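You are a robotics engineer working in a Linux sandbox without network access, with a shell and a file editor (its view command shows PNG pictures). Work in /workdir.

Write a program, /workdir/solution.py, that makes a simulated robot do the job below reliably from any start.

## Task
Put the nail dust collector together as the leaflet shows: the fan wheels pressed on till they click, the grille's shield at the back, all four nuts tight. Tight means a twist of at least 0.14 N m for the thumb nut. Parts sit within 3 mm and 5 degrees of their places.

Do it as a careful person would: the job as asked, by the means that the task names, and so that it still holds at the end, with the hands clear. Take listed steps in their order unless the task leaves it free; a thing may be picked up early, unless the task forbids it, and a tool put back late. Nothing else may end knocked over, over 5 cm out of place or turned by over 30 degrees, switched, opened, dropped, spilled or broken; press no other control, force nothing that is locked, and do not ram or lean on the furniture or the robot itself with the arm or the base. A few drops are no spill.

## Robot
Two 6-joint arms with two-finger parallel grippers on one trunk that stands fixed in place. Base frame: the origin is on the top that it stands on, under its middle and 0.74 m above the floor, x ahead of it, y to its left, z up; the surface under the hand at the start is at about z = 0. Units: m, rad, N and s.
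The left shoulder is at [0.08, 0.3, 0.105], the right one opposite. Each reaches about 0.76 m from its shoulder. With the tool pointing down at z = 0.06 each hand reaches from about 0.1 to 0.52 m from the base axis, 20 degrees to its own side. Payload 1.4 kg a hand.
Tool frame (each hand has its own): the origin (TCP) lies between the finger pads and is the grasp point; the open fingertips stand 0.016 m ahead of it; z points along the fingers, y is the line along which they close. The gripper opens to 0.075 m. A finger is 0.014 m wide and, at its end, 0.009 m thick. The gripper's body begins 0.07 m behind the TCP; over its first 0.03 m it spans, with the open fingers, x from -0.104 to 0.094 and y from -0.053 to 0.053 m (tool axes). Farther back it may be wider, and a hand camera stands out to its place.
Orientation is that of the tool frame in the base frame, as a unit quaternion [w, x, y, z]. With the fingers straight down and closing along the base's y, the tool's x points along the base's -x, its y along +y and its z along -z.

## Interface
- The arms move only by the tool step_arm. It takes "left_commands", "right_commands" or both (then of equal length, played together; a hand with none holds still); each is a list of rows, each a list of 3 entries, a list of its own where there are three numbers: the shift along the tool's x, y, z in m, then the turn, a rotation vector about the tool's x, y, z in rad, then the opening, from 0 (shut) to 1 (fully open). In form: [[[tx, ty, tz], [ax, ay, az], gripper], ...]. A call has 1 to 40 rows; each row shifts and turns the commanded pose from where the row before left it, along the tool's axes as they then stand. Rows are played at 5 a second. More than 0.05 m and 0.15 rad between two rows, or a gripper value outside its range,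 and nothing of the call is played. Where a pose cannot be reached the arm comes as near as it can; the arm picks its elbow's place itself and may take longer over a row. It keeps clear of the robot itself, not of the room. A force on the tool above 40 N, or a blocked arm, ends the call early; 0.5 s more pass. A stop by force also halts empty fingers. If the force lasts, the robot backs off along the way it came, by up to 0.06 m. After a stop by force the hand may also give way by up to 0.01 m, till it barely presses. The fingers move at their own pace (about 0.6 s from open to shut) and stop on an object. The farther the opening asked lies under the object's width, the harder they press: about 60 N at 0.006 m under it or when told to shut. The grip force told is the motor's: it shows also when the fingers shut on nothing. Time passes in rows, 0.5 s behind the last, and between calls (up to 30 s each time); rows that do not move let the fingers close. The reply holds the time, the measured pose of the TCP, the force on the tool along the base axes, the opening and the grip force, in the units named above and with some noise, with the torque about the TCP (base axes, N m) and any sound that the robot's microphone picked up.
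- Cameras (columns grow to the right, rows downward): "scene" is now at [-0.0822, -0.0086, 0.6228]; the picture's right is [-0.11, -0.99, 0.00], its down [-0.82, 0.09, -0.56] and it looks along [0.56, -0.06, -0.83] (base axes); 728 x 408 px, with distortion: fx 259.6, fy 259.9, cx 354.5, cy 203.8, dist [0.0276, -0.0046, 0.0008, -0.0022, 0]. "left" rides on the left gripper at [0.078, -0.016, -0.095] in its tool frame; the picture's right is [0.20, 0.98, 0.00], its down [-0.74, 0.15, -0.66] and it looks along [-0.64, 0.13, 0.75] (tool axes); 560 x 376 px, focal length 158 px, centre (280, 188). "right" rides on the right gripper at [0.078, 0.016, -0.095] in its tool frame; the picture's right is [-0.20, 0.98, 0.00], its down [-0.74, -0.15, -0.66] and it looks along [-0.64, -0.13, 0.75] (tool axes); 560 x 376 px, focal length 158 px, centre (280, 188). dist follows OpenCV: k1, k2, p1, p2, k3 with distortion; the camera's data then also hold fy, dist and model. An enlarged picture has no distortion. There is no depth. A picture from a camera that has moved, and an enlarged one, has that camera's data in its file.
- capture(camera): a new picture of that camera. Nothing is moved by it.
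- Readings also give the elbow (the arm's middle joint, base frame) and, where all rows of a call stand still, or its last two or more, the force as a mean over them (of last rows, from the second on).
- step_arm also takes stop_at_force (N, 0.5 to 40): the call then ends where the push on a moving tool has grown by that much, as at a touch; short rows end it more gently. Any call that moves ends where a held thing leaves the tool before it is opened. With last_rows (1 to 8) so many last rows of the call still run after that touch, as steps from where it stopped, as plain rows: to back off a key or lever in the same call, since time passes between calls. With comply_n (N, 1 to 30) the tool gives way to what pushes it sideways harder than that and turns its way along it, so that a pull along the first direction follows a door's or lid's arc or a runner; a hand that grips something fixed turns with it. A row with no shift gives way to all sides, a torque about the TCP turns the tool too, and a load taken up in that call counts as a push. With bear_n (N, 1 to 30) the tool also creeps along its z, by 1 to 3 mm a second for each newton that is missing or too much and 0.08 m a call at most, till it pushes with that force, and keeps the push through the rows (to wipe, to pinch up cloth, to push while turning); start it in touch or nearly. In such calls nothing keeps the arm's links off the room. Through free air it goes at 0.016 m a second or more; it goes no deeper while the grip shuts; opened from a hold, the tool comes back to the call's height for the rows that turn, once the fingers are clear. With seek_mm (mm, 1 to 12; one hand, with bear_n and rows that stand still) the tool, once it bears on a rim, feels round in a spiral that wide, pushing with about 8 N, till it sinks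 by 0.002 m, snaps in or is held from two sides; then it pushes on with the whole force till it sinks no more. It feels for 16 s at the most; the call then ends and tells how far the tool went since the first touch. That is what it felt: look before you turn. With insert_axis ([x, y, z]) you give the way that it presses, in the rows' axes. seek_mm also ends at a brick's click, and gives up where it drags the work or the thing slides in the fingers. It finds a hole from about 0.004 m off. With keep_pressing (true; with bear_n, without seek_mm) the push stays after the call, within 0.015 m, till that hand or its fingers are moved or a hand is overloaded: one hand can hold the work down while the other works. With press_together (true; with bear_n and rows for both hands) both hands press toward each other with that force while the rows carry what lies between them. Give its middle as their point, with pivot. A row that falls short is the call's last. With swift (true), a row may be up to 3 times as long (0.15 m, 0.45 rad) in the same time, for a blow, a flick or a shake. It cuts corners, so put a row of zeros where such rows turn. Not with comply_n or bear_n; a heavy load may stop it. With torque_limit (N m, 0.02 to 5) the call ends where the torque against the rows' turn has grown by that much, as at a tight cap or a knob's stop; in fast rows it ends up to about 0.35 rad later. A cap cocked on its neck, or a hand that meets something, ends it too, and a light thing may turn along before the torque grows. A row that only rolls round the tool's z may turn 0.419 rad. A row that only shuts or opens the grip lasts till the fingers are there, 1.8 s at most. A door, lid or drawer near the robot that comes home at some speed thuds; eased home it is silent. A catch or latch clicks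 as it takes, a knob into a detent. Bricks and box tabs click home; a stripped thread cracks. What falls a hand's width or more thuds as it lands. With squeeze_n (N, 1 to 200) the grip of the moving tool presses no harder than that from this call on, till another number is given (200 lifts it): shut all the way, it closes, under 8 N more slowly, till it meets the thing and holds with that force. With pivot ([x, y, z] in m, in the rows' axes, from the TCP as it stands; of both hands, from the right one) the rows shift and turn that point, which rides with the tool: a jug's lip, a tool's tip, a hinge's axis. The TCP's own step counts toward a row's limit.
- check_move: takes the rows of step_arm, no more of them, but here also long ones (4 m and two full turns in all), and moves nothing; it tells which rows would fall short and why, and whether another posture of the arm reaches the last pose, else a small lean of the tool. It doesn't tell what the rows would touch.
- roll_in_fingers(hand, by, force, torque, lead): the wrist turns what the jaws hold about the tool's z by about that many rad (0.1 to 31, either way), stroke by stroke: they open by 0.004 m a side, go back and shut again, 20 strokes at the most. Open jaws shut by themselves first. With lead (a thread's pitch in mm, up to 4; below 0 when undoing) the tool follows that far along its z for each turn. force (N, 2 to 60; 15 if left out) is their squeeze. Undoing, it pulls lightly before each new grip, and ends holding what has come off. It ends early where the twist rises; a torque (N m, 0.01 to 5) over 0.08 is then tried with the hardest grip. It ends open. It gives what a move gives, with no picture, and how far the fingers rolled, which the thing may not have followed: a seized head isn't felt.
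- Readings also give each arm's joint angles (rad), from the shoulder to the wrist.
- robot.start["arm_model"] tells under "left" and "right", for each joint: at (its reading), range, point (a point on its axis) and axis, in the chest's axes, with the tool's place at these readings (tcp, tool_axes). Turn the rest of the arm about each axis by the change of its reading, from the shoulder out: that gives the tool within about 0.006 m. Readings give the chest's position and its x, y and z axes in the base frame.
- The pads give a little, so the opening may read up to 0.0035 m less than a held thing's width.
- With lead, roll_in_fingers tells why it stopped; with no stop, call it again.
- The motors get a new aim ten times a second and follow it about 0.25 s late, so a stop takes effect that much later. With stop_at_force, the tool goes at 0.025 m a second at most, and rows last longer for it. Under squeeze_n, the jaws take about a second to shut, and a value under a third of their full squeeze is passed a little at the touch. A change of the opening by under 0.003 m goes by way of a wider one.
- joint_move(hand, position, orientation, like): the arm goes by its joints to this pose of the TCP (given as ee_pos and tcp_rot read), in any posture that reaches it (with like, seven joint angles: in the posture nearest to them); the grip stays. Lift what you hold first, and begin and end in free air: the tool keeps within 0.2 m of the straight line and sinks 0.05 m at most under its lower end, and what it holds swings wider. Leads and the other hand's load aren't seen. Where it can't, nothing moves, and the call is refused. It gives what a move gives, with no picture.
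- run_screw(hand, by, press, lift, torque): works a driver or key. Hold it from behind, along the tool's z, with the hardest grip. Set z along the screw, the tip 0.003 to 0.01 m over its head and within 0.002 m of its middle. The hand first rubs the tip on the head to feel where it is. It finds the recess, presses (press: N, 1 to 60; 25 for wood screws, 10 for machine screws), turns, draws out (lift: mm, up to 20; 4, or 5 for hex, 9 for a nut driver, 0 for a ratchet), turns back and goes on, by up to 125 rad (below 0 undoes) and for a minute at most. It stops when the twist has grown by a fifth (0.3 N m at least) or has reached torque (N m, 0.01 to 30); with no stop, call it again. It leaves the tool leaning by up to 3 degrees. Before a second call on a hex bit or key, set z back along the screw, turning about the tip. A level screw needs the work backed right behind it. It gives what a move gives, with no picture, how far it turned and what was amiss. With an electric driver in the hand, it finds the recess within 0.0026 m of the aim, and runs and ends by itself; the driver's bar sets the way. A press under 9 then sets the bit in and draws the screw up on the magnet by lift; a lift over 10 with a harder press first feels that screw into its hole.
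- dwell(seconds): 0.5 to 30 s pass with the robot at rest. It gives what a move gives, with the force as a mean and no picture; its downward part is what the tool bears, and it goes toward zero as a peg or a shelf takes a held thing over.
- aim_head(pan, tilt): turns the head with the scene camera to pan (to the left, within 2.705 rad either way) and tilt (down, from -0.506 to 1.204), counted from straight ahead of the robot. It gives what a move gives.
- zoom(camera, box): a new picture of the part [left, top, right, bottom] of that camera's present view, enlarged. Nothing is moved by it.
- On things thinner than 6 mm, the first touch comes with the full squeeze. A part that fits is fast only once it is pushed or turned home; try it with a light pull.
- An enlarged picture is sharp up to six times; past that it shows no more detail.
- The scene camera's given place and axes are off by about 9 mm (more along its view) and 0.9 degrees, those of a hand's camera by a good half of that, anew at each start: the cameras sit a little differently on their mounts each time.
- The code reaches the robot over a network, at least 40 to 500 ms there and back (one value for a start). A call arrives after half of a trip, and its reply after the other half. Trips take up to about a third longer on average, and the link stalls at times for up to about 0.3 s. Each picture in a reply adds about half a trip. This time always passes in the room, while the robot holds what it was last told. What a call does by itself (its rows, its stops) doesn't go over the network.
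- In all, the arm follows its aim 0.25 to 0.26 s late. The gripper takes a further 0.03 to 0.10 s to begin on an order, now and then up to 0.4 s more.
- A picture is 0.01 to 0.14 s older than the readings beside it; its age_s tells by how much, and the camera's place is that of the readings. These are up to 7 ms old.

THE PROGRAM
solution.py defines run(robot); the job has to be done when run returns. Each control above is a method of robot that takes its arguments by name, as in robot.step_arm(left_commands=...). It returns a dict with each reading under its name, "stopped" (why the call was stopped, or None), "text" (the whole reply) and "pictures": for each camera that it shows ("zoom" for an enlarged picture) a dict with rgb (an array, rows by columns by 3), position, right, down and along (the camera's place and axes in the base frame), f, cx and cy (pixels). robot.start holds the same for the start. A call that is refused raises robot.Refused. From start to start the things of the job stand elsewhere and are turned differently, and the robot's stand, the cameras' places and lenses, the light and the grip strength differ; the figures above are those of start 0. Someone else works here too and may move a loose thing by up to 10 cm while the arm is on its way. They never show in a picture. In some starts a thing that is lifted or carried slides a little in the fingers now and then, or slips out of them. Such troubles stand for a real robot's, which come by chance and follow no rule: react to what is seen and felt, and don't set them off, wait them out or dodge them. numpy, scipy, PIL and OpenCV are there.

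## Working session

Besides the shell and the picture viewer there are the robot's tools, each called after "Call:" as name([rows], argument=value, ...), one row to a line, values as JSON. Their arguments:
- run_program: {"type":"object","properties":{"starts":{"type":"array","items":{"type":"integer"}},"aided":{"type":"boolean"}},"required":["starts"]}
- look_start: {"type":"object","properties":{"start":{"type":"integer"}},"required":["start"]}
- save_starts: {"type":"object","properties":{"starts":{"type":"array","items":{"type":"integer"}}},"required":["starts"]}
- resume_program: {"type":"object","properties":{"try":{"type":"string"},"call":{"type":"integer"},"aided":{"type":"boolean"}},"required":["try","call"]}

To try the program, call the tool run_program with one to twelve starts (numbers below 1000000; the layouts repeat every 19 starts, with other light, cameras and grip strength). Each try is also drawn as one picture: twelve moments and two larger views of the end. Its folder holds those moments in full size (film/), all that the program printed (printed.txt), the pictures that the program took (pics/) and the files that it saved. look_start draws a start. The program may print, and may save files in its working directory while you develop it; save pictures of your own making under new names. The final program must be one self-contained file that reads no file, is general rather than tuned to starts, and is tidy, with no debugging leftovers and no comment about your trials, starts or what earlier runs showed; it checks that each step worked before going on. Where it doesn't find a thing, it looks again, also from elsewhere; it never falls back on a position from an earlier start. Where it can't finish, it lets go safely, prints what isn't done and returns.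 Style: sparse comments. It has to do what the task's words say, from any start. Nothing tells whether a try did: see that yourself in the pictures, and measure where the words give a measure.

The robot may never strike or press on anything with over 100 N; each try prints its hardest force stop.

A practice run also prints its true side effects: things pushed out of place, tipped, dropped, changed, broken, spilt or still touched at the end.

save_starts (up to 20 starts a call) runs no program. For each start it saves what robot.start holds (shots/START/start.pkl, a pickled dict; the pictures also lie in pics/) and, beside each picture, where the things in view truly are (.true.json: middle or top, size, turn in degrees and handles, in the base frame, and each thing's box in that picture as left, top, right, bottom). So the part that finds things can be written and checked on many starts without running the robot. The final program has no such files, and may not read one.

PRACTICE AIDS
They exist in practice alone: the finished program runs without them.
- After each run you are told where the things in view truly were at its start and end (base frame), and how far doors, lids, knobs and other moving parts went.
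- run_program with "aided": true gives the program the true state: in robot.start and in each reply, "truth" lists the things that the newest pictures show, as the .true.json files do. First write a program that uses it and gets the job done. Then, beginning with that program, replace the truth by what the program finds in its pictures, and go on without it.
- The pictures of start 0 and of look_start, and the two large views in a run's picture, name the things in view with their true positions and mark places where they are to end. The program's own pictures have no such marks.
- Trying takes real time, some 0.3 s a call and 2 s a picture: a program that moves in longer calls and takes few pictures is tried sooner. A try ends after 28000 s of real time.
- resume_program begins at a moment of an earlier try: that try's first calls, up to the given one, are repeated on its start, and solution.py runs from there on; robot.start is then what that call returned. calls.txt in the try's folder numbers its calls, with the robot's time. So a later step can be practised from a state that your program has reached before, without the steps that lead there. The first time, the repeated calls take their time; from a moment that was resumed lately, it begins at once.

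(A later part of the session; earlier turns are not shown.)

View /workdir/view/a.png

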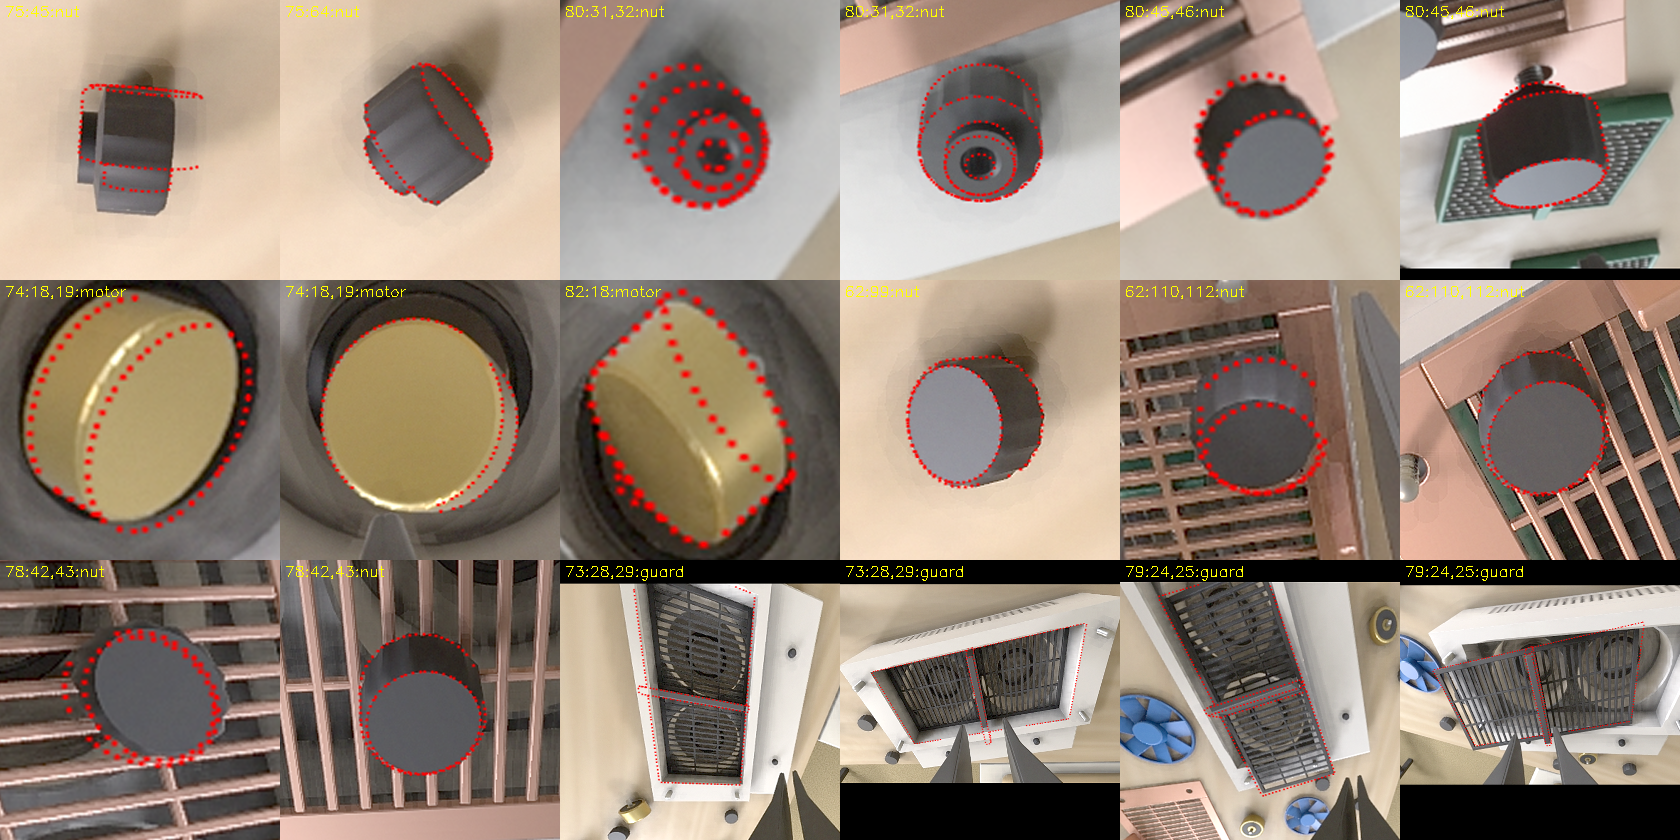

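```bash
cd /workdir; ls; ls bak keep runs | head -80; wc -l src/*.py; diff -rq src bak/src_043
```

```text
__pycache__
bak
dev
keep
log.txt
pics
runs
shots
solution.py
src
start0
view
bak:
src_041
src_042
src_043

keep:
042_start58
042_start59
042_start62
042_start64
042_start65
042_start66
042_start67
042_start68
042_start69
042_start70
042_start71
042_start72
043_start73
043_start74
043_start75
043_start76
043_start77
043_start78
043_start79
043_start80
043_start82
043_start83
043_start85
043_start88

runs:
002_start0
003_start0
004_start0
005_start0
005_start1
005_start2
006_start0
006_start7
006_start9
007_start0
007_start7
008_start7
009_start2
009_start7
010_start0
010_start7
011_start0
012_start19
012_start20
012_start21
012_start22
012_start23
012_start24
012_start25
012_start26
012_start27
012_start28
013_start2
014_start2
014_start4
015_start0
015_start11
015_start14
015_start2
015_start7
015_start9
016_start2
016_start7
017_start2
018_start2
019_start2
020_start2
021_start2
022_start2
023_start2
024_start2
025_start2
026_start2
   210 src/s1_geom.py
   186 src/s2_shapes.py
   128 src/s3_view.py
   185 src/s4_arm.py
   120 src/s5_world.py
    99 src/s6_calib.py
   264 src/s7_spot.py
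   233 src/s8_plan.py
   481 src/s9_job.py
   421 src/t1_fit.py
  2327 total
Files src/s2_shapes.py and bak/src_043/s2_shapes.py differ
Files src/s7_spot.py and bak/src_043/s7_spot.py differ
```

```bash
cd /workdir; cat src/s9_job.py
```

```text
# ---------------------------------------------------------------- the job

PARK = np.array([0, -.35, .85, .3, 1.57, 0])
ORDER = [(kind, i) for kind in ('motor', 'wheel', 'guard', 'filter', 'grille', 'nut', 'rest')
         for i in range(len(SEATS[kind][0]))]


class Eyes:
    """What the robot knows of the table, and the moves that it makes to find out."""

    def __init__(self, robot):
        self.robot, self.arm = robot, Arm(robot)
        self.calibration = Calibration(self.arm)
        self.case = Thing('case', np.eye(4))
        self.things, self.seated, self.ghosts, self.refused = [], {}, [], []
        self.fixed, self.table, self.eye = robot_relief(self.arm), None, None
        self.held, self.hold, self.grip, self.source = None, None, None, None
        self.ready, self.troubles, self.random = False, 0, np.random.default_rng(0)

    def others(self, *skip):
        return [t for t in self.things if t is not self.held and t not in skip]

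    def loose(self, kind=None):
        return [t for t in self.others(self.case) if t.seat is None and kind in (None, t.kind)]

    def missing(self, kind):
        return len(SEATS[kind][0]) - sum(t.kind == kind for t in self.things)

    def set_case(self, T):
        self.case.T = levelled(T)
        for thing in self.seated.values():
            thing.T = self.case.T @ thing.seat

    def body(self):
        """The case, in one piece with its grille once that is on."""
        return Thing('closed', self.case.T) if ('grille', 0) in self.seated else self.case

    def hand(self):
        points = hand_points(max(self.arm.gap, self.arm.opening))
        return points if self.held is None else np.vstack([points, move(inv(self.grip), self.held.shape.sole)])

    def travel(self, goal):
        """Goes to a posture, or as near above it as is safe for a fast move."""
        arm = self.arm
        for _ in range(2):
            path = plan_travel(arm.target, goal, self.hand(), self.others(), self.fixed, arm.allows_path)
            if path is None:
                raise Trouble('no way leads there')
            # The first joint has some play, so it always arrives from the same side.
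            path[-2:, 0] = path[-1, 0] + RUN_UP[0]
            stopped = arm.follow(list(path)) or arm.play([arm.aim - BASE * RUN_UP * k for k in (.5, 1)])
            if stopped:
                raise Trouble(f'the arm was stopped: {stopped}')
            if not arm.fell_short():
                return
        raise Trouble('the arm does not get there')

    def occluders(self, view, thing):
        within = [self.case] + [t for t in self.seated.values() if t.kind not in ('nut', 'rest')]
        near = [(t.shape, t.T) for t in self.others(*within if thing.kind == 'closed' else [thing])
                if apart(t.T, view.T) < .35 or apart(t.T, thing.T) < .2]
        if self.held is not None and thing is not self.held:
            near.append((self.held.shape, self.arm.tool @ inv(self.grip)))
        return [(shape, inv(view.T) @ T) for shape, T in near]

    def measure(self, thing, view, T=None, across=.008, depth=.0035, lean=.009, turn=.04, rounds=2):
        """A thing's pose in a hand camera picture, and how well it matches."""
        T = thing.T if T is None else T
        seen = inv(view.T) @ T
        spread = [across, across, depth, lean, lean, .001 if thing.shape.round else turn]
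        span = np.clip(2 * across * view.f / max(seen[2, 3], .05), 5, 70)
        seen, quality, _ = locate(view, thing.shape, seen, spread, span, self.occluders(view, thing), rounds=rounds)
        note('measure', thing.kind, round(quality, 2), untwist(inv(T) @ view.T @ seen) / MMDEG, pic=(view, thing.shape, seen))
        return view.T @ seen, quality

    def hide(self, view, things):
        for thing in things:
            for points in hulls(thing.shape, thing.T):
                X = move(inv(view.T), points)
                if X[:, 2].min() > .01:
                    view.cover(X)

    def overview(self):
        """The scene camera's whole picture, and a sharper one of the table put together from enlargements."""
        robot = self.robot
        if self.eye is None:
            self.arm.follow([PARK])
            robot.aim_head(pan=-.45, tilt=.95)
        else:
            self.travel(PARK)
        whole = robot.capture(camera='scene')['pictures']['scene']
        size = np.tile(whole['rgb'].shape[1::-1], 2)
        boxes = [np.array([x - .34, y - .19, x + .34, y + .19]) * whole['f'] + [whole['cx'], whole['cy']] * 2
                 for y in (-.36, 0, .36) for x in (-.32, .32)]
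        view = mosaic([robot.zoom(camera='scene', box=np.clip(b, 0, size).tolist())['pictures']['zoom'] for b in boxes])
        view.T = view.T if self.eye is None else self.eye
        cover_robot(view, self.arm.q)
        return View(whole), view

    def survey(self, anchored=False):
        """Finds all loose parts with the scene camera; anchored, it trusts the case to be where it is known."""
        first, known, lenience = self.eye is None, self.loose(), .1 * max(self.troubles - 1, 0)
        whole, view = self.overview()
        self.things = [self.case, *self.seated.values()]
        T, quality = (None, 0) if first else self.measure(self.body(), view, depth=.005, lean=.01)
        if quality < GOOD:
            anchored = False
            found = find(view, self.body().kind, TABLE_MIDDLE, .45, slack=6 if first else 1, lenience=lenience)
            if not found:
                self.things += known
                raise Trouble('the case is not in sight')
            T = found[0][1]
        if first or anchored:
            view.T = self.eye = (self.case.T if anchored else levelled(T)) @ inv(T) @ view.T
        if not anchored:
            self.set_case(T)
        if first:
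            views, correction = [View(self.robot.start['pictures']['scene']), whole], inv(whole.T) @ view.T
            for other in views:
                other.T = other.T @ correction
            self.leaflet_seen = inv(view.T) @ find_leaflet(views, self.case.T[:2, 3])
        self.leaflet = Thing('leaflet', levelled(view.T @ self.leaflet_seen))
        self.fixed = np.maximum(Relief([self.leaflet], None, .006).map, robot_relief(self.arm))
        self.hide(view, [self.leaflet, *self.things, *self.ghosts * (self.troubles % 2 == 0)])
        for kind in ('grille', 'rest', 'filter', 'guard', 'wheel', 'motor', 'nut'):
            if self.missing(kind) > 0:
                found = find(view, kind, TABLE_MIDDLE, TABLE_RADIUS, self.missing(kind), lenience=lenience)
                self.things += [Thing(kind, levelled(T)) for _, T in found]
                self.hide(view, self.loose(kind))
                note('survey', kind, [(round(m, 2), *(T[:2, 3] / MM).round().tolist()) for m, T in found])
        # A part that is hidden now is looked for first where it was last seen.
        for thing in known:
            clear = all(apart(thing.T, t.T) > t.shape.half.min() + .01 for t in self.things)
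            if self.missing(thing.kind) > 0 and (clear or thing.astray):
                self.things.append(thing)
        if first or anchored and not self.seated:
            self.table = find_table(view, self.things)

    def calibrate(self, count):
        """Looks at the case from several sides to learn the arm's errors and the case's place."""
        arm, calibration, case = self.arm, self.calibration, self.case
        calibration.new_stand(case.T)
        relief, hand, random = Relief(self.others(), self.fixed, .03), hand_points(OPEN), np.random.default_rng(0)
        target, facing, postures = move(case.T, [0, .01, .04]), rot([0, 0, bearing_of(case.T)]), []
        for side, lean, roll, u, v, far in random.uniform([-.7, -1.1, -1.7, -.35, -.55, .18], [.7, 0, 1.7, .35, -.35, .27], (4000, 6)):
            R = facing @ rot([side, lean, 0]) @ DOWN @ rot([0, 0, roll])
            ray = CAMERA[:3, :3] @ unit([u, v, 1])
            q = ik(pose(target - R @ (ray * far + CAMERA[:3, 3]), R), -.06) if R[2] @ ray < -.65 else None
            if q is not None and len(postures) < 60 and relief.clearance(arm_points(q, hand)[0]) > .04:
                postures.append(q)
        failures = 0
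        while count:
            if failures > 3 or not postures:
                raise Trouble('the case cannot be measured')
            q = postures.pop(int(np.argmax([calibration.gain(q) - .15 * np.abs(q - arm.q).sum() for q in postures])))
            self.travel(q + RUN_UP)
            arm.follow([q], .01)
            view = arm.look()
            found = calibration.add(view, self.occluders(view, case))
            note('calibrate', calibration.x[:6] / DEG, calibration.x[6:9] / MM, STAND / MM)
            count, failures = count - found, failures + (not found)
        self.set_case(calibration.stands[-1])

    def look_at(self, target, distance):
        found = lookouts(target, Relief(self.others(), self.fixed, .015), distance, self.troubles)
        if not found:
            raise Trouble('no posture gives a view')
        self.travel(min(found, key=lambda o: o[0] + .1 * np.abs(o[1] - self.arm.q).sum())[1])

    def lies_fallen(self, thing, view, radius):
        """Whether a part is seen tipped over or on top of something; if so, it takes that pose."""
        self.hide(view, [t for t in self.others(thing) if t.kind == thing.kind])
        T, quality = find_fallen(view, thing.kind, thing.T, radius, Relief(self.others(thing)), self.occluders(view, thing))
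        note('fallen', thing.kind, round(quality, 2), T[:3, 3] / MM, round(lean_of(T) / DEG), pic=(view, thing.shape, inv(view.T) @ T))
        fallen = quality > (.38 if thing.astray else GOOD) and (lean_of(T) > 8 * DEG or T[2, 3] > .01)
        thing.T = T if fallen else thing.T
        return fallen

    def confirm(self, thing, margin=.02):
        """Measures a loose part from here; where it has been moved or has fallen, it is looked for round about."""
        close = self.arm.look(thing.corners(), margin)
        T, quality = (None, 0) if thing.astray else self.measure(thing, close)
        if thing.kind == 'grille' and 0 < quality < .75:
            # From afar, its shield may seem to be on the other side.
            T, quality = max((T, quality), self.measure(thing, close, thing.T @ flat(0, 0, np.pi)), key=lambda m: m[1])
        if (thing.astray or thing.kind == 'nut' and quality < .55) and self.lies_fallen(thing, close, margin):
            return thing.T
        if quality < GOOD:
            view = self.arm.look()
            self.hide(view, self.others(thing))
            found = find(view, thing.kind, thing.T[:2, 3], .13)
            note('refind', thing.kind, [(round(m, 2), *(T[:2, 3] / MM).round().tolist()) for m, T in found], pic=(view, thing.shape, inv(view.T) @ (found[0][1] if found else thing.T)))
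            if not found and thing is not self.case:
                if self.lies_fallen(thing, close, margin):
                    return thing.T
                self.things.remove(thing)
                self.ghosts += [thing] * (not thing.astray)
            if not found:
                raise Trouble(f'the {thing.kind} is not where it was')
            T = found[0][1]
        if thing is self.case:
            self.set_case(T)
        thing.T = levelled(T)
        return T

    def search(self, kind):
        """Looks with the hand camera where the scene camera cannot, then everywhere else, and last on the case."""
        behind = self.case.T[:2, 3] + unit(self.case.T[:2, 3] - self.eye[:2, 3]) * .15
        places = [polar(.12, -.3), behind] + [polar(r, b) for r, b in ((.2, 1.6), (.36, 1.2), (.3, .5), (.3, -.4), (.5, 0), (.6, -.35))]
        for place in places:
            try:
                self.look_at(np.r_[place, .01], .26)
            except Trouble:
                continue
            view = self.arm.look()
            self.hide(view, [self.leaflet, *self.others()])
            cover_robot(view, self.arm.q)
            found = find(view, kind, place, .17, count=self.missing(kind))
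            note('search', kind, place, [(round(m, 2), *(T[:2, 3] / MM).round().tolist()) for m, T in found], pic=(view, SHAPES[kind], inv(view.T) @ (found[0][1] if found else flat(*place))))
            self.things += [Thing(kind, levelled(T)) for _, T in found]
            if found:
                return
        thing = Thing(kind, raised(self.case.T, .05))
        self.look_at(thing.T[:3, 3], .2)
        if not self.lies_fallen(thing, self.arm.look(self.case.corners()), .14):
            raise Trouble(f'no {kind} is in sight')
        self.things.append(thing)


class Hands(Eyes):
    """Picking up, putting down and dragging."""

    def room(self, thing, gap, margins=(.004, .008, .012)):
        return Room(self.others(thing), self.fixed, min(width_of(thing.kind) + gap, OPEN), margins)

    def holds(self, thing, place=None):
        """The holds that suit both the part where it lies and the place, the best first."""
        kind, room = thing.kind, self.room(thing, .022)
        if place is None:
            holds = ranked_holds(kind, thing.T, room)
        else:
            holds = ranked_holds(kind, thing.T, room, [-18] if kind == 'motor' else [-16, -8, 0, 8])
            room = self.seat_room(thing)
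            holds = [(cost + best_turn(kind, place, G, room)[0], G) for cost, G in holds[:24]]
        holds = [(cost, G) for cost, G in holds
                 if cost < np.inf and all(np.abs(thing.T @ G - T).max() > .05 for T in self.refused)]
        # After a setback, another hold gets its chance.
        holds.sort(key=lambda o: o[0] + self.troubles * self.random.random())
        if not near_robot(thing.T):
            return holds
        holds = self.allowed(thing, holds)
        if not holds and place is None and thing.shape.round:
            return self.allowed(thing, ranked_holds(kind, thing.T, room, range(-40, 41, 4), (-16, -8, 8, 16)))
        return holds

    def allowed(self, thing, holds):
        """Close to the robot, the controller has the last word."""
        return list(islice((o for o in holds[:60] if self.arm.allows(ik(thing.T @ o[1]), width_of(thing.kind) + .022)), 4))

    def pick(self, thing, G):
        """Returns False if the part was not where the hold was planned for."""
        arm, kind, planned = self.arm, thing.kind, thing.T
        arm.opening = min(width_of(kind) + .022, OPEN)
        self.travel(above(ik(planned @ G), .045))
        T = self.confirm(thing)
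        self.source = thing.T
        if not thing.astray:
            if thing.shape.round:
                T = on_level(T, (arm.tool @ arm.mount)[:3, 3], levelled(planned, T[2, 3] / 2 - MM if kind == 'nut' else T[2, 3]))
            T = levelled(T, np.clip(T[2, 3], -.007, .007))
        if apart(T, planned) > .008 or angle_between(T, planned) > (.25 if thing.astray else .12):
            return False
        return self.take(thing, T, G)

    def take(self, thing, T, G):
        arm, kind = self.arm, thing.kind
        q = ik(T @ G, .02)
        if q is None:
            return False
        # The fingertips find their place above the part; the shoulder lowers them, helped only where it would stray.
        depth = (HOLDS[kind][2] - HOLDS[kind][1][1] + 7) * MM
        hover = q - dip(q, depth)
        stray = (inv(fk(q)) @ fk(hover))[1, 3]
        hover = shifted(hover, fk(q)[:3, 1] * (np.clip(stray, -.006, .006) - stray))
        descent = q - hover + 2 * FRICTION * np.sign(RUN_UP) * ((q - hover) * np.sign(RUN_UP) > .004)
        arm.follow([hover + RUN_UP], .015)
        miss = arm.settle(hover, tolerance=1.2 * MM)
        if miss > .005:
            self.refused.append(T @ G)
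            return False
        arm.play(np.linspace(arm.aim, arm.aim + descent, 2 + int(depth / .005))[1:])
        note('at grasp', kind, round(miss / MM, 1), untwist(inv(fk(q)) @ arm.tool) / MMDEG, arm.lag / DEG)
        if np.linalg.norm((arm.tool - fk(q))[:3, 3]) > .0085:
            raise Trouble(f'the fingers do not get round the {kind}')
        arm.grip(0)
        offset = untwist(inv(T @ G) @ arm.tool) * [1, 0, 1, 0, 1, 0]
        note('grip', round(arm.gap / MM, 1), arm.reply['right_grip_force'], offset / MMDEG)
        self.held, self.hold, self.grip = thing, G, G @ twist(offset)
        if not self.holding() or arm.gap > width_of(kind) + .004:
            self.held = None
            raise Trouble(f'the fingers missed the {kind}')
        return True

    def holding(self):
        return self.held is not None and self.arm.gap > max(width_of(self.held.kind) - .005, .0008)

    def check_held(self):
        if not self.holding():
            raise Slipped(f'the {self.held.kind} slipped out')

    def release(self, extra=.016, height=.035):
        thing, arm = self.held, self.arm
        thing.T = levelled(arm.tool @ inv(self.grip)) if thing.seat is None else self.case.T @ thing.seat
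        arm.play([(arm.aim + arm.reading) / 2, arm.reading - arm.lag])
        arm.grip(min(width_of(thing.kind) + extra, OPEN))
        self.held = None
        arm.shift(UP * height)

    def height(self, place):
        return move(inv(place), (self.arm.tool @ inv(self.grip))[:3, 3])[2]

    def put(self, T):
        arm = self.arm
        q = ik(T @ self.grip, .03)
        if q is None:
            raise Trouble(f'the {self.held.kind} cannot be set down there')
        arm.shift(UP * .03)
        self.check_held()
        self.travel(above(q, .025))
        self.check_held()
        arm.follow([above(q, .012), q, above(q, -.006)], .008)
        note('put', untwist(inv(T) @ arm.tool @ inv(self.grip)) / MMDEG)
        if self.height(T) > .016:
            raise Trouble(f'the {self.held.kind} does not come down')
        self.release()

    def stow(self, thing, keep_off=(), *coming):
        """Takes a part to a clear place within easy reach."""
        for _ in range(4):
            self.bring_near(thing)
            places = free_places(thing, self.others(thing), self.fixed, self.table, keep_off)
            room = Room([*self.others(thing), *coming], self.fixed, min(width_of(thing.kind) + .022, OPEN))
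            options = []
            for cost, G in self.holds(thing)[:6]:
                for extra, place in places[:150:3]:
                    turns = turns_of(thing.kind, 45) if thing.shape.round else [np.eye(4)]
                    options += [(cost + extra + room.cost(T @ G) + 30 * max(.21 - reach_of(T @ G), 0), G, T) for T in place @ turns]
                    if min(o[0] for o in options) < cost + extra:
                        break
            for cost, G, place in sorted(options, key=lambda o: o[0])[:30]:
                if cost < np.inf and self.arm.allows(ik(place @ G), width_of(thing.kind) + .016):
                    break
            else:
                raise Trouble(f'there is no room for the {thing.kind}')
            note('stow', thing.kind, round(cost, 1), thing.T[:2, 3] / MM, place[:2, 3] / MM)
            if self.pick(thing, G):
                self.source = place if thing.astray else thing.T
                return self.put(place)
        raise Trouble(f'the {thing.kind} does not stay in place')

    def retrieve(self):
        """Stands the parts that have fallen on the table again."""
        for thing in self.loose():
            if thing.astray:
                self.look_at(thing.T[:3, 3], .18)
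                self.confirm(thing, .06)
            if thing.astray:
                self.stow(thing)

    def bring_near(self, thing):
        """Drags a part that cannot be gripped well where it lies, after clearing its way if need be."""
        for _ in range(7):
            holds = self.holds(thing)
            now = holds[0][0] if holds else np.inf
            if now < 4.5 or holds and thing.shape.round:
                return
            cost, step = plan_drag(thing, self.others(thing), self.fixed, self.table)
            options = [(cost, None, step)]
            if cost > 5:
                for other in self.loose():
                    if other is not thing and reach_of(other.T) < reach_of(thing.T) and apart(other.T, thing.T) < .4:
                        cost, step = plan_drag(thing, self.others(thing, other), self.fixed, self.table)
                        holds = self.holds(other)
                        options.append((cost + 2 + (min(holds[0][0], 4) if holds else 4) / 2, other, step))
            cost, other, step = min(options, key=lambda o: o[0])
            note('bring', thing.kind, round(now, 1), [(round(c, 1), o and o.kind) for c, o, _ in options], step)
            if now < cost + 1:
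                return
            if step is None:
                break
            if other is None:
                self.drag(thing, step)
            else:
                lane = np.vstack([footprint(thing.shape, T, .02) for T in (thing.T, pose(step) @ thing.T)])
                self.stow(other, [cv2.convexHull(lane)[:, 0]])
        raise Trouble(f'the {thing.kind} is out of reach')

    def drag(self, thing, step):
        arm, planned = self.arm, thing.T
        room = Room(self.others(thing), self.fixed, 0)
        for step in (step, step / 2, step / 4):
            T = plan_press(thing, step, room)
            if T is not None and (not near_robot(thing.T) or arm.allows(ik(T), 0)):
                break
        else:
            raise Trouble(f'the {thing.kind} is out of reach')
        arm.opening = 0
        self.travel(above(ik(T), .035))
        seen = self.confirm(thing)
        q = ik(levelled(seen, seen[2, 3]) @ inv(planned) @ T, .03)
        if q is None or apart(seen, planned) > .012:
            return
        arm.follow([above(q, .012), q], .008)
        if apart(arm.tool, fk(q)) > .018:
            raise Trouble('the arm does not get there')
        arm.play([arm.aim + lead(q, -7 * UP) * k for k in (.3, .6, 1, 1)])
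        start = arm.tool[:3, 3]
        note('pressed', (start - fk(q)[:3, 3]) / MM)
        path, count = [], int(np.linalg.norm(step) / .01) + 1
        for _ in range(count):
            q = shifted(q, step / count)
            path.append(q + lead(q, 3 * unit(step) - 7 * UP))
        arm.follow(path, .008)
        moved = (arm.tool[:3, 3] - start) * [1, 1, 0]
        note('dragged', step / MM, moved / MM)
        arm.play([(arm.aim + arm.reading) / 2, arm.reading])
        arm.shift(UP * .05, .015)
        thing.T = pose(moved) @ thing.T
        self.confirm(thing)

    def hemmed_in(self, place):
        """The small parts that could hardly be gripped with the case at a place."""
        def ease(thing, *more):
            room = Room([*self.others(thing, self.case), *more], self.fixed, width_of(thing.kind) + .022)
            return min([cost for cost, _ in ranked_holds(thing.kind, thing.T, room)], default=np.inf)
        return [t for t in self.loose() if t.shape.round and apart(t.T, place) < .26
                and ease(t, Thing('case', place)) > max(5, ease(t) + .5)]

    def move_case(self):
        """Sets the case where the hand can come straight down on every stud."""
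        arm, case = self.arm, self.case
        for _ in range(12):
            if max(reach_of(case.T @ pose([x * MM, y * MM, 0])) for x, y in STUDS) < .38:
                return
            holds = self.holds(case)
            for _, place, clash in case_places(case, self.loose(), self.fixed, self.table):
                room = Room(self.others(case, *clash), self.fixed, .03)
                options = [(cost + room.cost(place @ G), G) for cost, G in holds]
                cost, G = min(options, key=lambda o: o[0], default=(np.inf, None))
                if cost < np.inf:
                    break
            else:
                raise Trouble('there is no room for the case')
            clash = clash or self.hemmed_in(place)
            note('case place', round(reach_of(place), 2), round(bearing_of(place) / DEG), round(yaw_of(place) / DEG), [t.kind for t in clash], round(cost, 1))
            if clash:
                for thing in sorted(clash, key=lambda t: -t.shape.half[0]):
                    self.stow(thing, [footprint(case.shape, place, .035)], Thing('case', place))
                self.survey()
            elif self.pick(case, G):
                self.carry_case(place)
                self.calibrate(3)
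                self.survey(anchored=True)
        raise Trouble('the case could not be brought near')

    def carry_case(self, place):
        arm, weight = self.arm, 9 * UP
        start, goal = arm.q, ik(place @ self.grip, .03)
        path = plan_travel(above(start, .02), above(goal, .02), self.hand(), self.others(), self.fixed, arm.allows_path, .022)
        if path is None:
            self.release()
            raise Trouble('no way leads there')
        arm.play([arm.aim + lead(start, weight) * k for k in (.3, .6, 1)])
        arm.follow([q + lead(q, weight) for q in (start, *path)], .012)
        note('carried', untwist(inv(place) @ arm.tool @ inv(self.grip)) / MMDEG, arm.gap / MM)
        self.check_held()
        arm.follow([q + lead(q, weight * k) for q, k in ((above(goal, .02), 1), (above(goal, -.003), 1), (goal, 0))], .006)
        self.release()
        self.set_case(self.case.T)
```

```bash
cd /workdir; cat src/t1_fit.py
```

```text
THREAD, PITCH, TIGHT = 5 * MM, .8 * MM, .2
TRIALS = [(0, 0), (0, 0), (1.5, 0), (0, 1.5), (-1.5, 0), (0, -1.5), (2, 2), (-2, -2), (2, -2), (-2, 2)]


class Job(Hands):
    def fetch(self, kind, seat):
        for _ in range(7):
            if not self.loose(kind):
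                self.survey()
            if not self.loose(kind):
                self.search(kind)
            self.retrieve()
            thing = min(self.loose(kind), key=lambda t: abs(reach_of(t.T) - .25))
            self.bring_near(thing)
            holds = self.holds(thing, self.case.T @ seat)
            note('fetch', kind, thing.T[:2, 3] / MM, [round(c, 1) for c, _ in holds[:3]])
            if not holds:
                self.stow(thing)
                continue
            G = holds[0][1]
            if kind in ('grille', 'rest'):
                self.preview(best_turn(kind, self.case.T @ seat, G, self.seat_room(thing))[1] @ G)
            if self.pick(thing, G):
                return thing
        raise Trouble(f'the {kind} could not be picked up')

    def sight_held(self, loosely):
        """Measures how the part sits in the fingers, in which it may have slid."""
        arm, thing = self.arm, self.held
        self.check_held()
        small = thing.kind == 'nut'
        view = arm.look(thing.corners(arm.tool @ inv(self.grip)), .015 if small else .008)
        camera, others = inv(arm.mount), self.occluders(view, thing)
        expected = camera @ inv(self.grip)
        best = 0, expected
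        for slack, tilt in [(.4, 0), (1, 0), (5, 0), (3, 15), (3, -15)][loosely:3 if small else 5]:
            spread = np.array([1.5 * MM, .6 * MM, 1.5 * MM, .7 * DEG, 2 * DEG, .5 * DEG]) * [slack, 1, slack, 1, slack, 1]
            spread = np.sqrt(adjoint(self.grip) ** 2 @ spread ** 2)
            if thing.shape.round:
                spread[5] = .001
            swing = pose(.011 * UP, rot([0, tilt * DEG, 0])) @ pose(-.011 * UP)
            seen, quality, _ = locate(view, thing.shape, camera @ swing @ inv(self.grip), spread,
                                      2 * slack * MM * view.f / .125, others)
            note('held', slack, round(quality, 2), untwist(inv(self.grip) @ inv(seen) @ camera) / MMDEG, pic=(view, thing.shape, seen))
            if quality > best[0] + .03:
                best = quality, seen
            if best[0] > .35 and small or best[0] > GOOD and angle_between(expected, best[1]) < 3 * DEG:
                break
        quality, seen = best
        steady = not loosely and np.linalg.norm((seen - expected)[:3, 3]) < .002
        if quality < (.25 if steady else .35):
            self.put_back()
        self.grip = inv(on_level(seen, np.zeros(3), expected) if small else seen) @ camera
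        return view

    def put_back(self):
        kind = self.held.kind
        self.put(self.source)
        raise Trouble(f'the {kind} did not go in')

    def sight_case(self, across=.003):
        view = self.arm.look(self.case.corners(), .005)
        held = self.held and self.held.kind
        for across in (across, .012):
            T, quality = self.measure(self.body(), view, across=across, turn=across * 4)
            if quality > GOOD and held != 'grille':
                self.set_case(T)
                return self.seen @ levelled(inv(self.seen) @ T) if held == 'rest' else T
            if quality > GOOD and apart(T, self.seen) < .009:
                return self.seen
        raise Trouble('the case is not where it was')

    def preview(self, tool):
        """A large part will hide its seat, so the empty hand measures it from the same posture beforehand."""
        q = above(ik(tool), .02)
        self.travel(q)
        self.arm.settle(q, tolerance=2 * MM)
        self.sight_case()
        self.seen = self.sight_case(.0015)

    def posture(self, place, height):
        q = ik(place @ pose(height * UP) @ self.grip, .03)
        if q is None:
            self.put_back()
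        return q

    def hover(self, place, rim):
        """Hangs the held part just over a place; returns the shoulder's turn that lowers it to the rim."""
        arm = self.arm
        q = self.posture(place, rim)
        lift = dip(q, .005)
        heights = np.arange(self.height(place) - rim, .015, -.01)
        if len(heights):
            arm.follow([above(q, h) - arm.lag + RUN_UP / 2 for h in heights], .012)
        miss = arm.settle(q - lift, move(inv(self.grip), self.held.shape.sole[::7]), .5 * MM, 6)
        note('settled', round(miss / MM, 2))
        return lift

    def align(self, seat, rim, bias):
        """Hovers and measures until the part hangs true; returns the seat's place and the turn down to the rim."""
        sole = self.held.shape.sole
        place = self.sight_case() @ seat
        for attempt in range(5):
            lift = self.hover(place @ bias, rim)
            self.sight_held(False)
            place = self.sight_case(.0015) @ seat
            off = move(inv(place @ bias) @ fk(self.arm.q + lift) @ inv(self.grip), sole) - sole
            if self.held.shape.round:
                off = off.mean(0, keepdims=True)
            note('hover', untwist(inv(place) @ fk(self.arm.q + lift) @ inv(self.grip)) / MMDEG)
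            if np.abs(off[:, :2]).max() < (.6 + .2 * attempt) * MM:
                break
        return place, lift

    def lower(self, place, lift, bottom, stir=True):
        """Lowers the held part as far as it goes; returns its height over the place at the first halt and at the end."""
        arm = self.arm
        wanted = self.height(place) - .012
        arm.play([arm.aim + lift * k for k in (.4, .8, 1.2, 1.6, 2, 2.4)])
        note('dipped', untwist(inv(place) @ arm.tool @ inv(self.grip)) / MMDEG, arm.reply['right_wrist_force'], arm.heard)
        touch = self.height(place)
        if stir and touch > max(wanted + .004, bottom + .002):
            self.stir()
            note('stirred', untwist(inv(place) @ arm.tool @ inv(self.grip)) / MMDEG, arm.reply['right_wrist_force'])
        while self.height(place) - wanted < .004 and wanted > bottom - .002:
            wanted = max(wanted - .005, bottom - .003)
            arm.follow([self.posture(place, wanted) - arm.lag], .003)
            note('lowered', untwist(inv(place) @ arm.tool @ inv(self.grip)) / MMDEG, arm.reply['right_wrist_force'], arm.heard)
        return touch, self.height(place)

    def stir(self):
        """Presses lightly and circles, so that a part which has caught an edge slides in."""
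        arm = self.arm
        start, q = arm.aim, arm.q
        circle = [lead(q, [3 * np.cos(a), 3 * np.sin(a), -3]) * min(a / 2, 1) for a in np.arange(1, 19) * np.pi / 4]
        arm.play([start + step for step in circle] + [start] * 2)

    def slot_in(self, seat, rim, slack):
        grip, home = self.grip, (rim + slack) / 2
        # The rest's pegs are short, so a touch beside them shows how deep it has to go.
        for x, y in [(0, 0), (6, 0), *TRIALS[1:8]] if self.held.kind == 'rest' else TRIALS[:6]:
            bias = flat(x * MM, y * MM)
            place, lift = self.align(seat, rim, bias)
            if angle_between(grip, self.grip) > 7 * DEG:
                return False
            touch, height = self.lower(place @ bias, lift, slack, stir=x < 6)
            if x == 6:
                home = height - 4 * MM
            elif height < home:
                return True
            self.arm.follow([self.arm.q, above(self.arm.q, .012)], .008)

    def slip_on(self, seat, rim, slack):
        """A nut slips some way onto its stud before the thread begins."""
        arm, place = self.arm, self.sight_case() @ seat
        view = self.sight_held(False)
        stud, contrast = find_stud(view, place)
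        note('stud', round(contrast, 2), (inv(place) @ stud)[:2, 3] / MM, pic=(view, Shape((0, 0, 4.6, 11)), inv(view.T) @ stud))
        place = stud if contrast > .12 else place
        for x, y in TRIALS:
            bias = flat(x * MM, y * MM)
            touch, height = self.lower(place @ bias, self.hover(place @ bias, rim), slack)
            nut = arm.tool @ inv(self.grip)
            if height < max(slack + 2 * MM, touch - 4 * MM) and apart(nut, place) < .004:
                self.held.stud = place @ bias
                return True
            # It rests on the stud's tip, which tells its depth in the picture.
            nut = on_level(nut, (arm.tool @ arm.mount)[:3, 3], raised(nut, np.clip(rim - touch, -.004, .004)))
            self.grip = inv(nut) @ arm.tool
            arm.follow([arm.q, above(arm.q, .01)], .008)
            self.check_held()

    def turn_seat(self, seat):
        """The seat, turned as suits the hand best."""
        kind, room = self.held.kind, self.seat_room(self.held)
        cost, place = best_turn(kind, self.case.T @ seat, self.grip, room, 3)
        if cost == np.inf and angle_between(self.hold, self.grip) < 4 * DEG:
            cost, place = best_turn(kind, self.case.T @ seat, self.hold, room, 3)
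        note('turn', round(cost, 1))
        if cost == np.inf:
            self.put_back()
        return inv(self.case.T) @ place

    def insert(self, seat, index):
        arm, thing, kind = self.arm, self.held, self.held.kind
        rim, slack = np.array(SEATS[kind][1:]) * MM
        clear = max(.088 - seat[2, 3], rim + (.022 if kind == 'nut' else .015))
        arm.shift(UP * .03)
        self.sight_held(True)
        for _ in range(3):
            grip, seat = self.grip, self.turn_seat(seat)
            q = above(self.posture(self.case.T @ seat, 0), clear)
            self.travel(q)
            arm.settle(q, tolerance=2 * MM)
            if kind != 'nut':
                self.sight_held(True)
            if angle_between(grip, self.grip) < 3 * DEG:
                break
        arm.heard = ''
        try:
            if not (self.slip_on if kind == 'nut' else self.slot_in)(seat, rim, slack):
                self.put_back()
        except Slipped:
            # From just above its place it may well have fallen in.
            if apart(arm.tool @ inv(self.grip), self.case.T @ seat) > .015:
                raise
        thing.seat = seat
        self.seated[kind, index] = thing
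        self.release(.014 if kind == 'nut' else .006, clear)
        thing.fast = 'snap' in arm.heard if kind == 'wheel' else kind != 'nut'
        if kind != 'nut':
            self.inspect(thing)

    def inspect(self, thing):
        """A part that does not lie flat in its place is taken out again."""
        kind, askew = thing.kind, []
        for _ in range(2):
            case = self.seen if kind == 'grille' else self.sight_case()
            T, quality = self.measure(thing, self.arm.look(thing.corners(), .008), case @ thing.seat, .002, .004, .04, .02)
            off = inv(case @ thing.seat) @ T
            note('seated', kind, round(quality, 2), untwist(off) / MMDEG)
            if quality > GOOD and off[2, 3] < (7.5 if kind == 'rest' else 4.6) * MM and lean_of(off) < 4.5 * DEG:
                return
            askew.append(off[2, 3])
            self.arm.shift(UP * .015)
        self.take_out(thing, np.mean(askew))

    def unseat(self, thing):
        self.seated = {step: t for step, t in self.seated.items() if t is not thing}
        thing.seat, thing.fast = None, False

    def take_out(self, thing, height):
        thing.T = raised(self.case.T @ thing.seat, np.clip(height, 0, .012))
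        self.unseat(thing)
        self.arm.opening = width_of(thing.kind) + .012
        self.travel(above(ik(thing.T @ self.grip, .1), .06))
        if not self.take(thing, thing.T, self.grip):
            raise Trouble(f'the {thing.kind} lies askew in the case')
        self.arm.shift(UP * .025, .005)
        self.put_back()

    def press(self, wheel):
        """Presses on the hub with the shut fingertips; returns whether it clicked."""
        arm = self.arm
        G = pose((wheel.shape.top + TIP) * UP, DOWN)
        q = ik(best_turn('wheel', wheel.T, G, self.room(wheel, -width_of('wheel')), 5)[1] @ G)
        arm.opening, arm.heard = 0, ''
        self.travel(above(q, .035))
        lift = dip(q, .007)
        arm.follow([q - lift + RUN_UP], .015)
        arm.settle(q - lift, [[0, 0, TIP]], MM)
        hover = arm.aim
        arm.play([hover + lift * k for k in (.4, .8, 1.2)])
        for force in (4, 10, 16, 22):
            stopped = arm.play([hover + lift * 1.2 + lead(q, -force * UP)] * 2)
            note('click', force, arm.heard)
            if stopped or 'snap' in arm.heard:
                break
        arm.follow([q - lift, above(q, .045)], .01)
        return 'snap' in arm.heard

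    def click(self, wheel):
        for _ in range(2):
            if self.press(wheel):
                return
            self.sight_case()
        self.take_out(wheel, .004)

    def seat_room(self, thing):
        return Room([], self.fixed, OPEN) if thing.kind == 'rest' else self.room(thing, .006, np.arange(4) * .002 + .004 * (thing.kind != 'motor'))

    def free_turns(self, nut):
        """The longest run of holds that take the upright hand clockwise round a nut."""
        room, runs = self.room(nut, .018), [[]]
        for angle in np.arange(0, -4 * np.pi, -.125):
            G = hold('nut', angle, 0) @ pose(-.002 * UP)
            q = ik(nut.T @ G)
            if q is None or abs(q[5]) > 1.8 or room.cost(nut.T @ G) == np.inf:
                runs.append([])
            else:
                runs[-1].append(G)
        return max(runs, key=len)

    def stroke(self, path, **options):
        """Turns the gripped nut, with each joint's aim leading by its friction."""
        aims = path - [self.arm.error(q) for q in path] + FRICTION * np.tanh(np.gradient(path, axis=0) / .002)
        return 'torque' in (self.arm.play(aims[1:], **options) or '')

    def wring(self):
        """The last, slow turn with the hardest grip; a second stop confirms the first."""
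        arm = self.arm
        for _ in range(2):
            T = arm.tool
            centre = pose(move(T, [0, 0, .01]))
            path = [ik(centre @ flat(0, 0, -angle) @ inv(centre) @ T, .1) for angle in np.arange(1, 40) * .018]
            stopped = arm.play([q - arm.error(q) for q in path if q is not None], torque_limit=TIGHT)
            note('wring', stopped and stopped[:20], untwist(inv(T) @ arm.tool) / MMDEG)
            if 'torque' not in (stopped or ''):
                return False
        return True

    def tighten(self, nut):
        """Runs a nut down its stud stroke by stroke, and wrings it tight."""
        arm, holds = self.arm, self.free_turns(nut)
        if len(holds) < 8:
            raise Trouble('there is no room to turn the nut')
        arm.opening, snug, misses = .038, False, 0
        start = ik(raised(nut.T, THREAD) @ holds[0], .1)
        self.travel(above(start, .03))
        arm.settle(above(start, .02), tolerance=2 * MM)
        base = self.sight_case(.002) @ nut.seat
        if nut.stud is not None and apart(nut.stud, base) < .005:
            base[:2, 3] = nut.stud[:2, 3]
        nut.stud = None
        for count in range(int(75 / (.125 * len(holds))) + 8):
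            left = max(THREAD - PITCH * nut.turned / 2 / np.pi, 0)
            place = levelled(base, base[2, 3] + left - MM)
            path = np.array([ik(place @ G, .1) for G in holds])
            arm.settle(path[0], tolerance=(2 if count else 1.5) * MM)
            arm.play([arm.reading])
            arm.grip(0, 200 if snug else 25)
            missed = abs(arm.gap - width_of('nut')) > .004
            if missed:
                misses += 1
            elif not snug:
                options = dict(torque_limit=.1) if left < MM else {}
                snug = self.stroke(path + [lead(q, -2 * UP * (nut.turned < 6)) for q in path], **options)
            elif self.wring():
                note('tight', round(nut.turned, 1))
                arm.grip(.038)
                arm.shift(UP * .04)
                return
            else:
                snug = False
            reached = int(np.argmin(np.abs(path[:, 5] - arm.q[5])))
            nut.turned += .125 * reached
            astray = apart(place @ holds[reached], arm.tool) > .0035
            note('stroke', round(nut.turned, 1), snug, round(arm.gap / MM, 1), untwist(inv(place @ holds[reached]) @ arm.tool) / MMDEG)
            arm.grip(.038)
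            if misses > 2:
                arm.shift(UP * .02)
                base = self.sight_case() @ nut.seat
                if find_stud(arm.look(nut.corners(base), .015), base)[1] > .12:
                    self.unseat(nut)
                raise Trouble('the fingers miss the nut')
            back = path[reached::-2] + RUN_UP * np.linspace(0, .5, reached // 2 + 1)[:, None]
            arm.play([q - arm.error(q) for q in back], swift=True)
            if count % 5 == 4:
                arm.resync()
            if missed or astray:
                arm.settle(path[0], tolerance=2 * MM)
                base = self.sight_case(.002) @ nut.seat
        raise Trouble('the nut does not get tight')

    def step(self, kind, index):
        if (kind, index) not in self.seated:
            seat = pose(np.array(SEATS[kind][0][index]) * MM)
            self.fetch(kind, seat)
            self.insert(seat, index)
        thing = self.seated[kind, index]
        if not thing.fast:
            (self.click if kind == 'wheel' else self.tighten)(thing)
            thing.fast = True

    def prepare(self):
        self.survey()
        self.calibrate(3 if self.calibration.sights else 5)
        self.survey(anchored=True)
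        self.move_case()
        self.ready = True

    def let_go(self):
        """Sets down what the hand holds and lifts it clear."""
        arm = self.arm
        with suppress(Trouble):
            if self.holding():
                self.put(self.source)
        if self.holding():
            arm.shift(-UP * .25, stop_at_force=8)
            self.release()
        elif self.held is not None:
            # What has slipped out lies on whatever is under the hand.
            T = arm.tool @ inv(self.grip)
            self.held.T = levelled(T, min(Relief(self.others()).at(move(T, self.held.shape.sole)).max(), .068))
        self.held = None
        arm.grip(min(arm.gap + .006, OPEN))
        arm.shift(UP * .04)
        arm.resync()

    def todo(self):
        return [step for step in ORDER if step not in self.seated or not self.seated[step].fast]

    def work(self):
        while self.todo() and self.troubles < 6:
            try:
                if self.troubles:
                    self.let_go()
                if not self.ready:
                    self.prepare()
                else:
                    if self.troubles:
                        self.survey()
                    self.step(*self.todo()[0])
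                self.troubles, self.ghosts, self.refused = 0, [], []
                checkpoint(self)
            except Exception as trouble:
                print(f'Trying again: {trouble}')
                note('TROUBLE', _tb.format_exc() if not isinstance(trouble, Trouble) else trouble)
                self.troubles += 1
        try:
            self.let_go()
            self.travel(PARK)
        except Exception as trouble:
            print(f'The arm is not parked: {trouble}')
        print('Not done: ' + ', '.join(f'{kind} {index + 1}' for kind, index in self.todo()) if self.todo() else 'Done.')


def run(robot):
    Job(robot).work()
```

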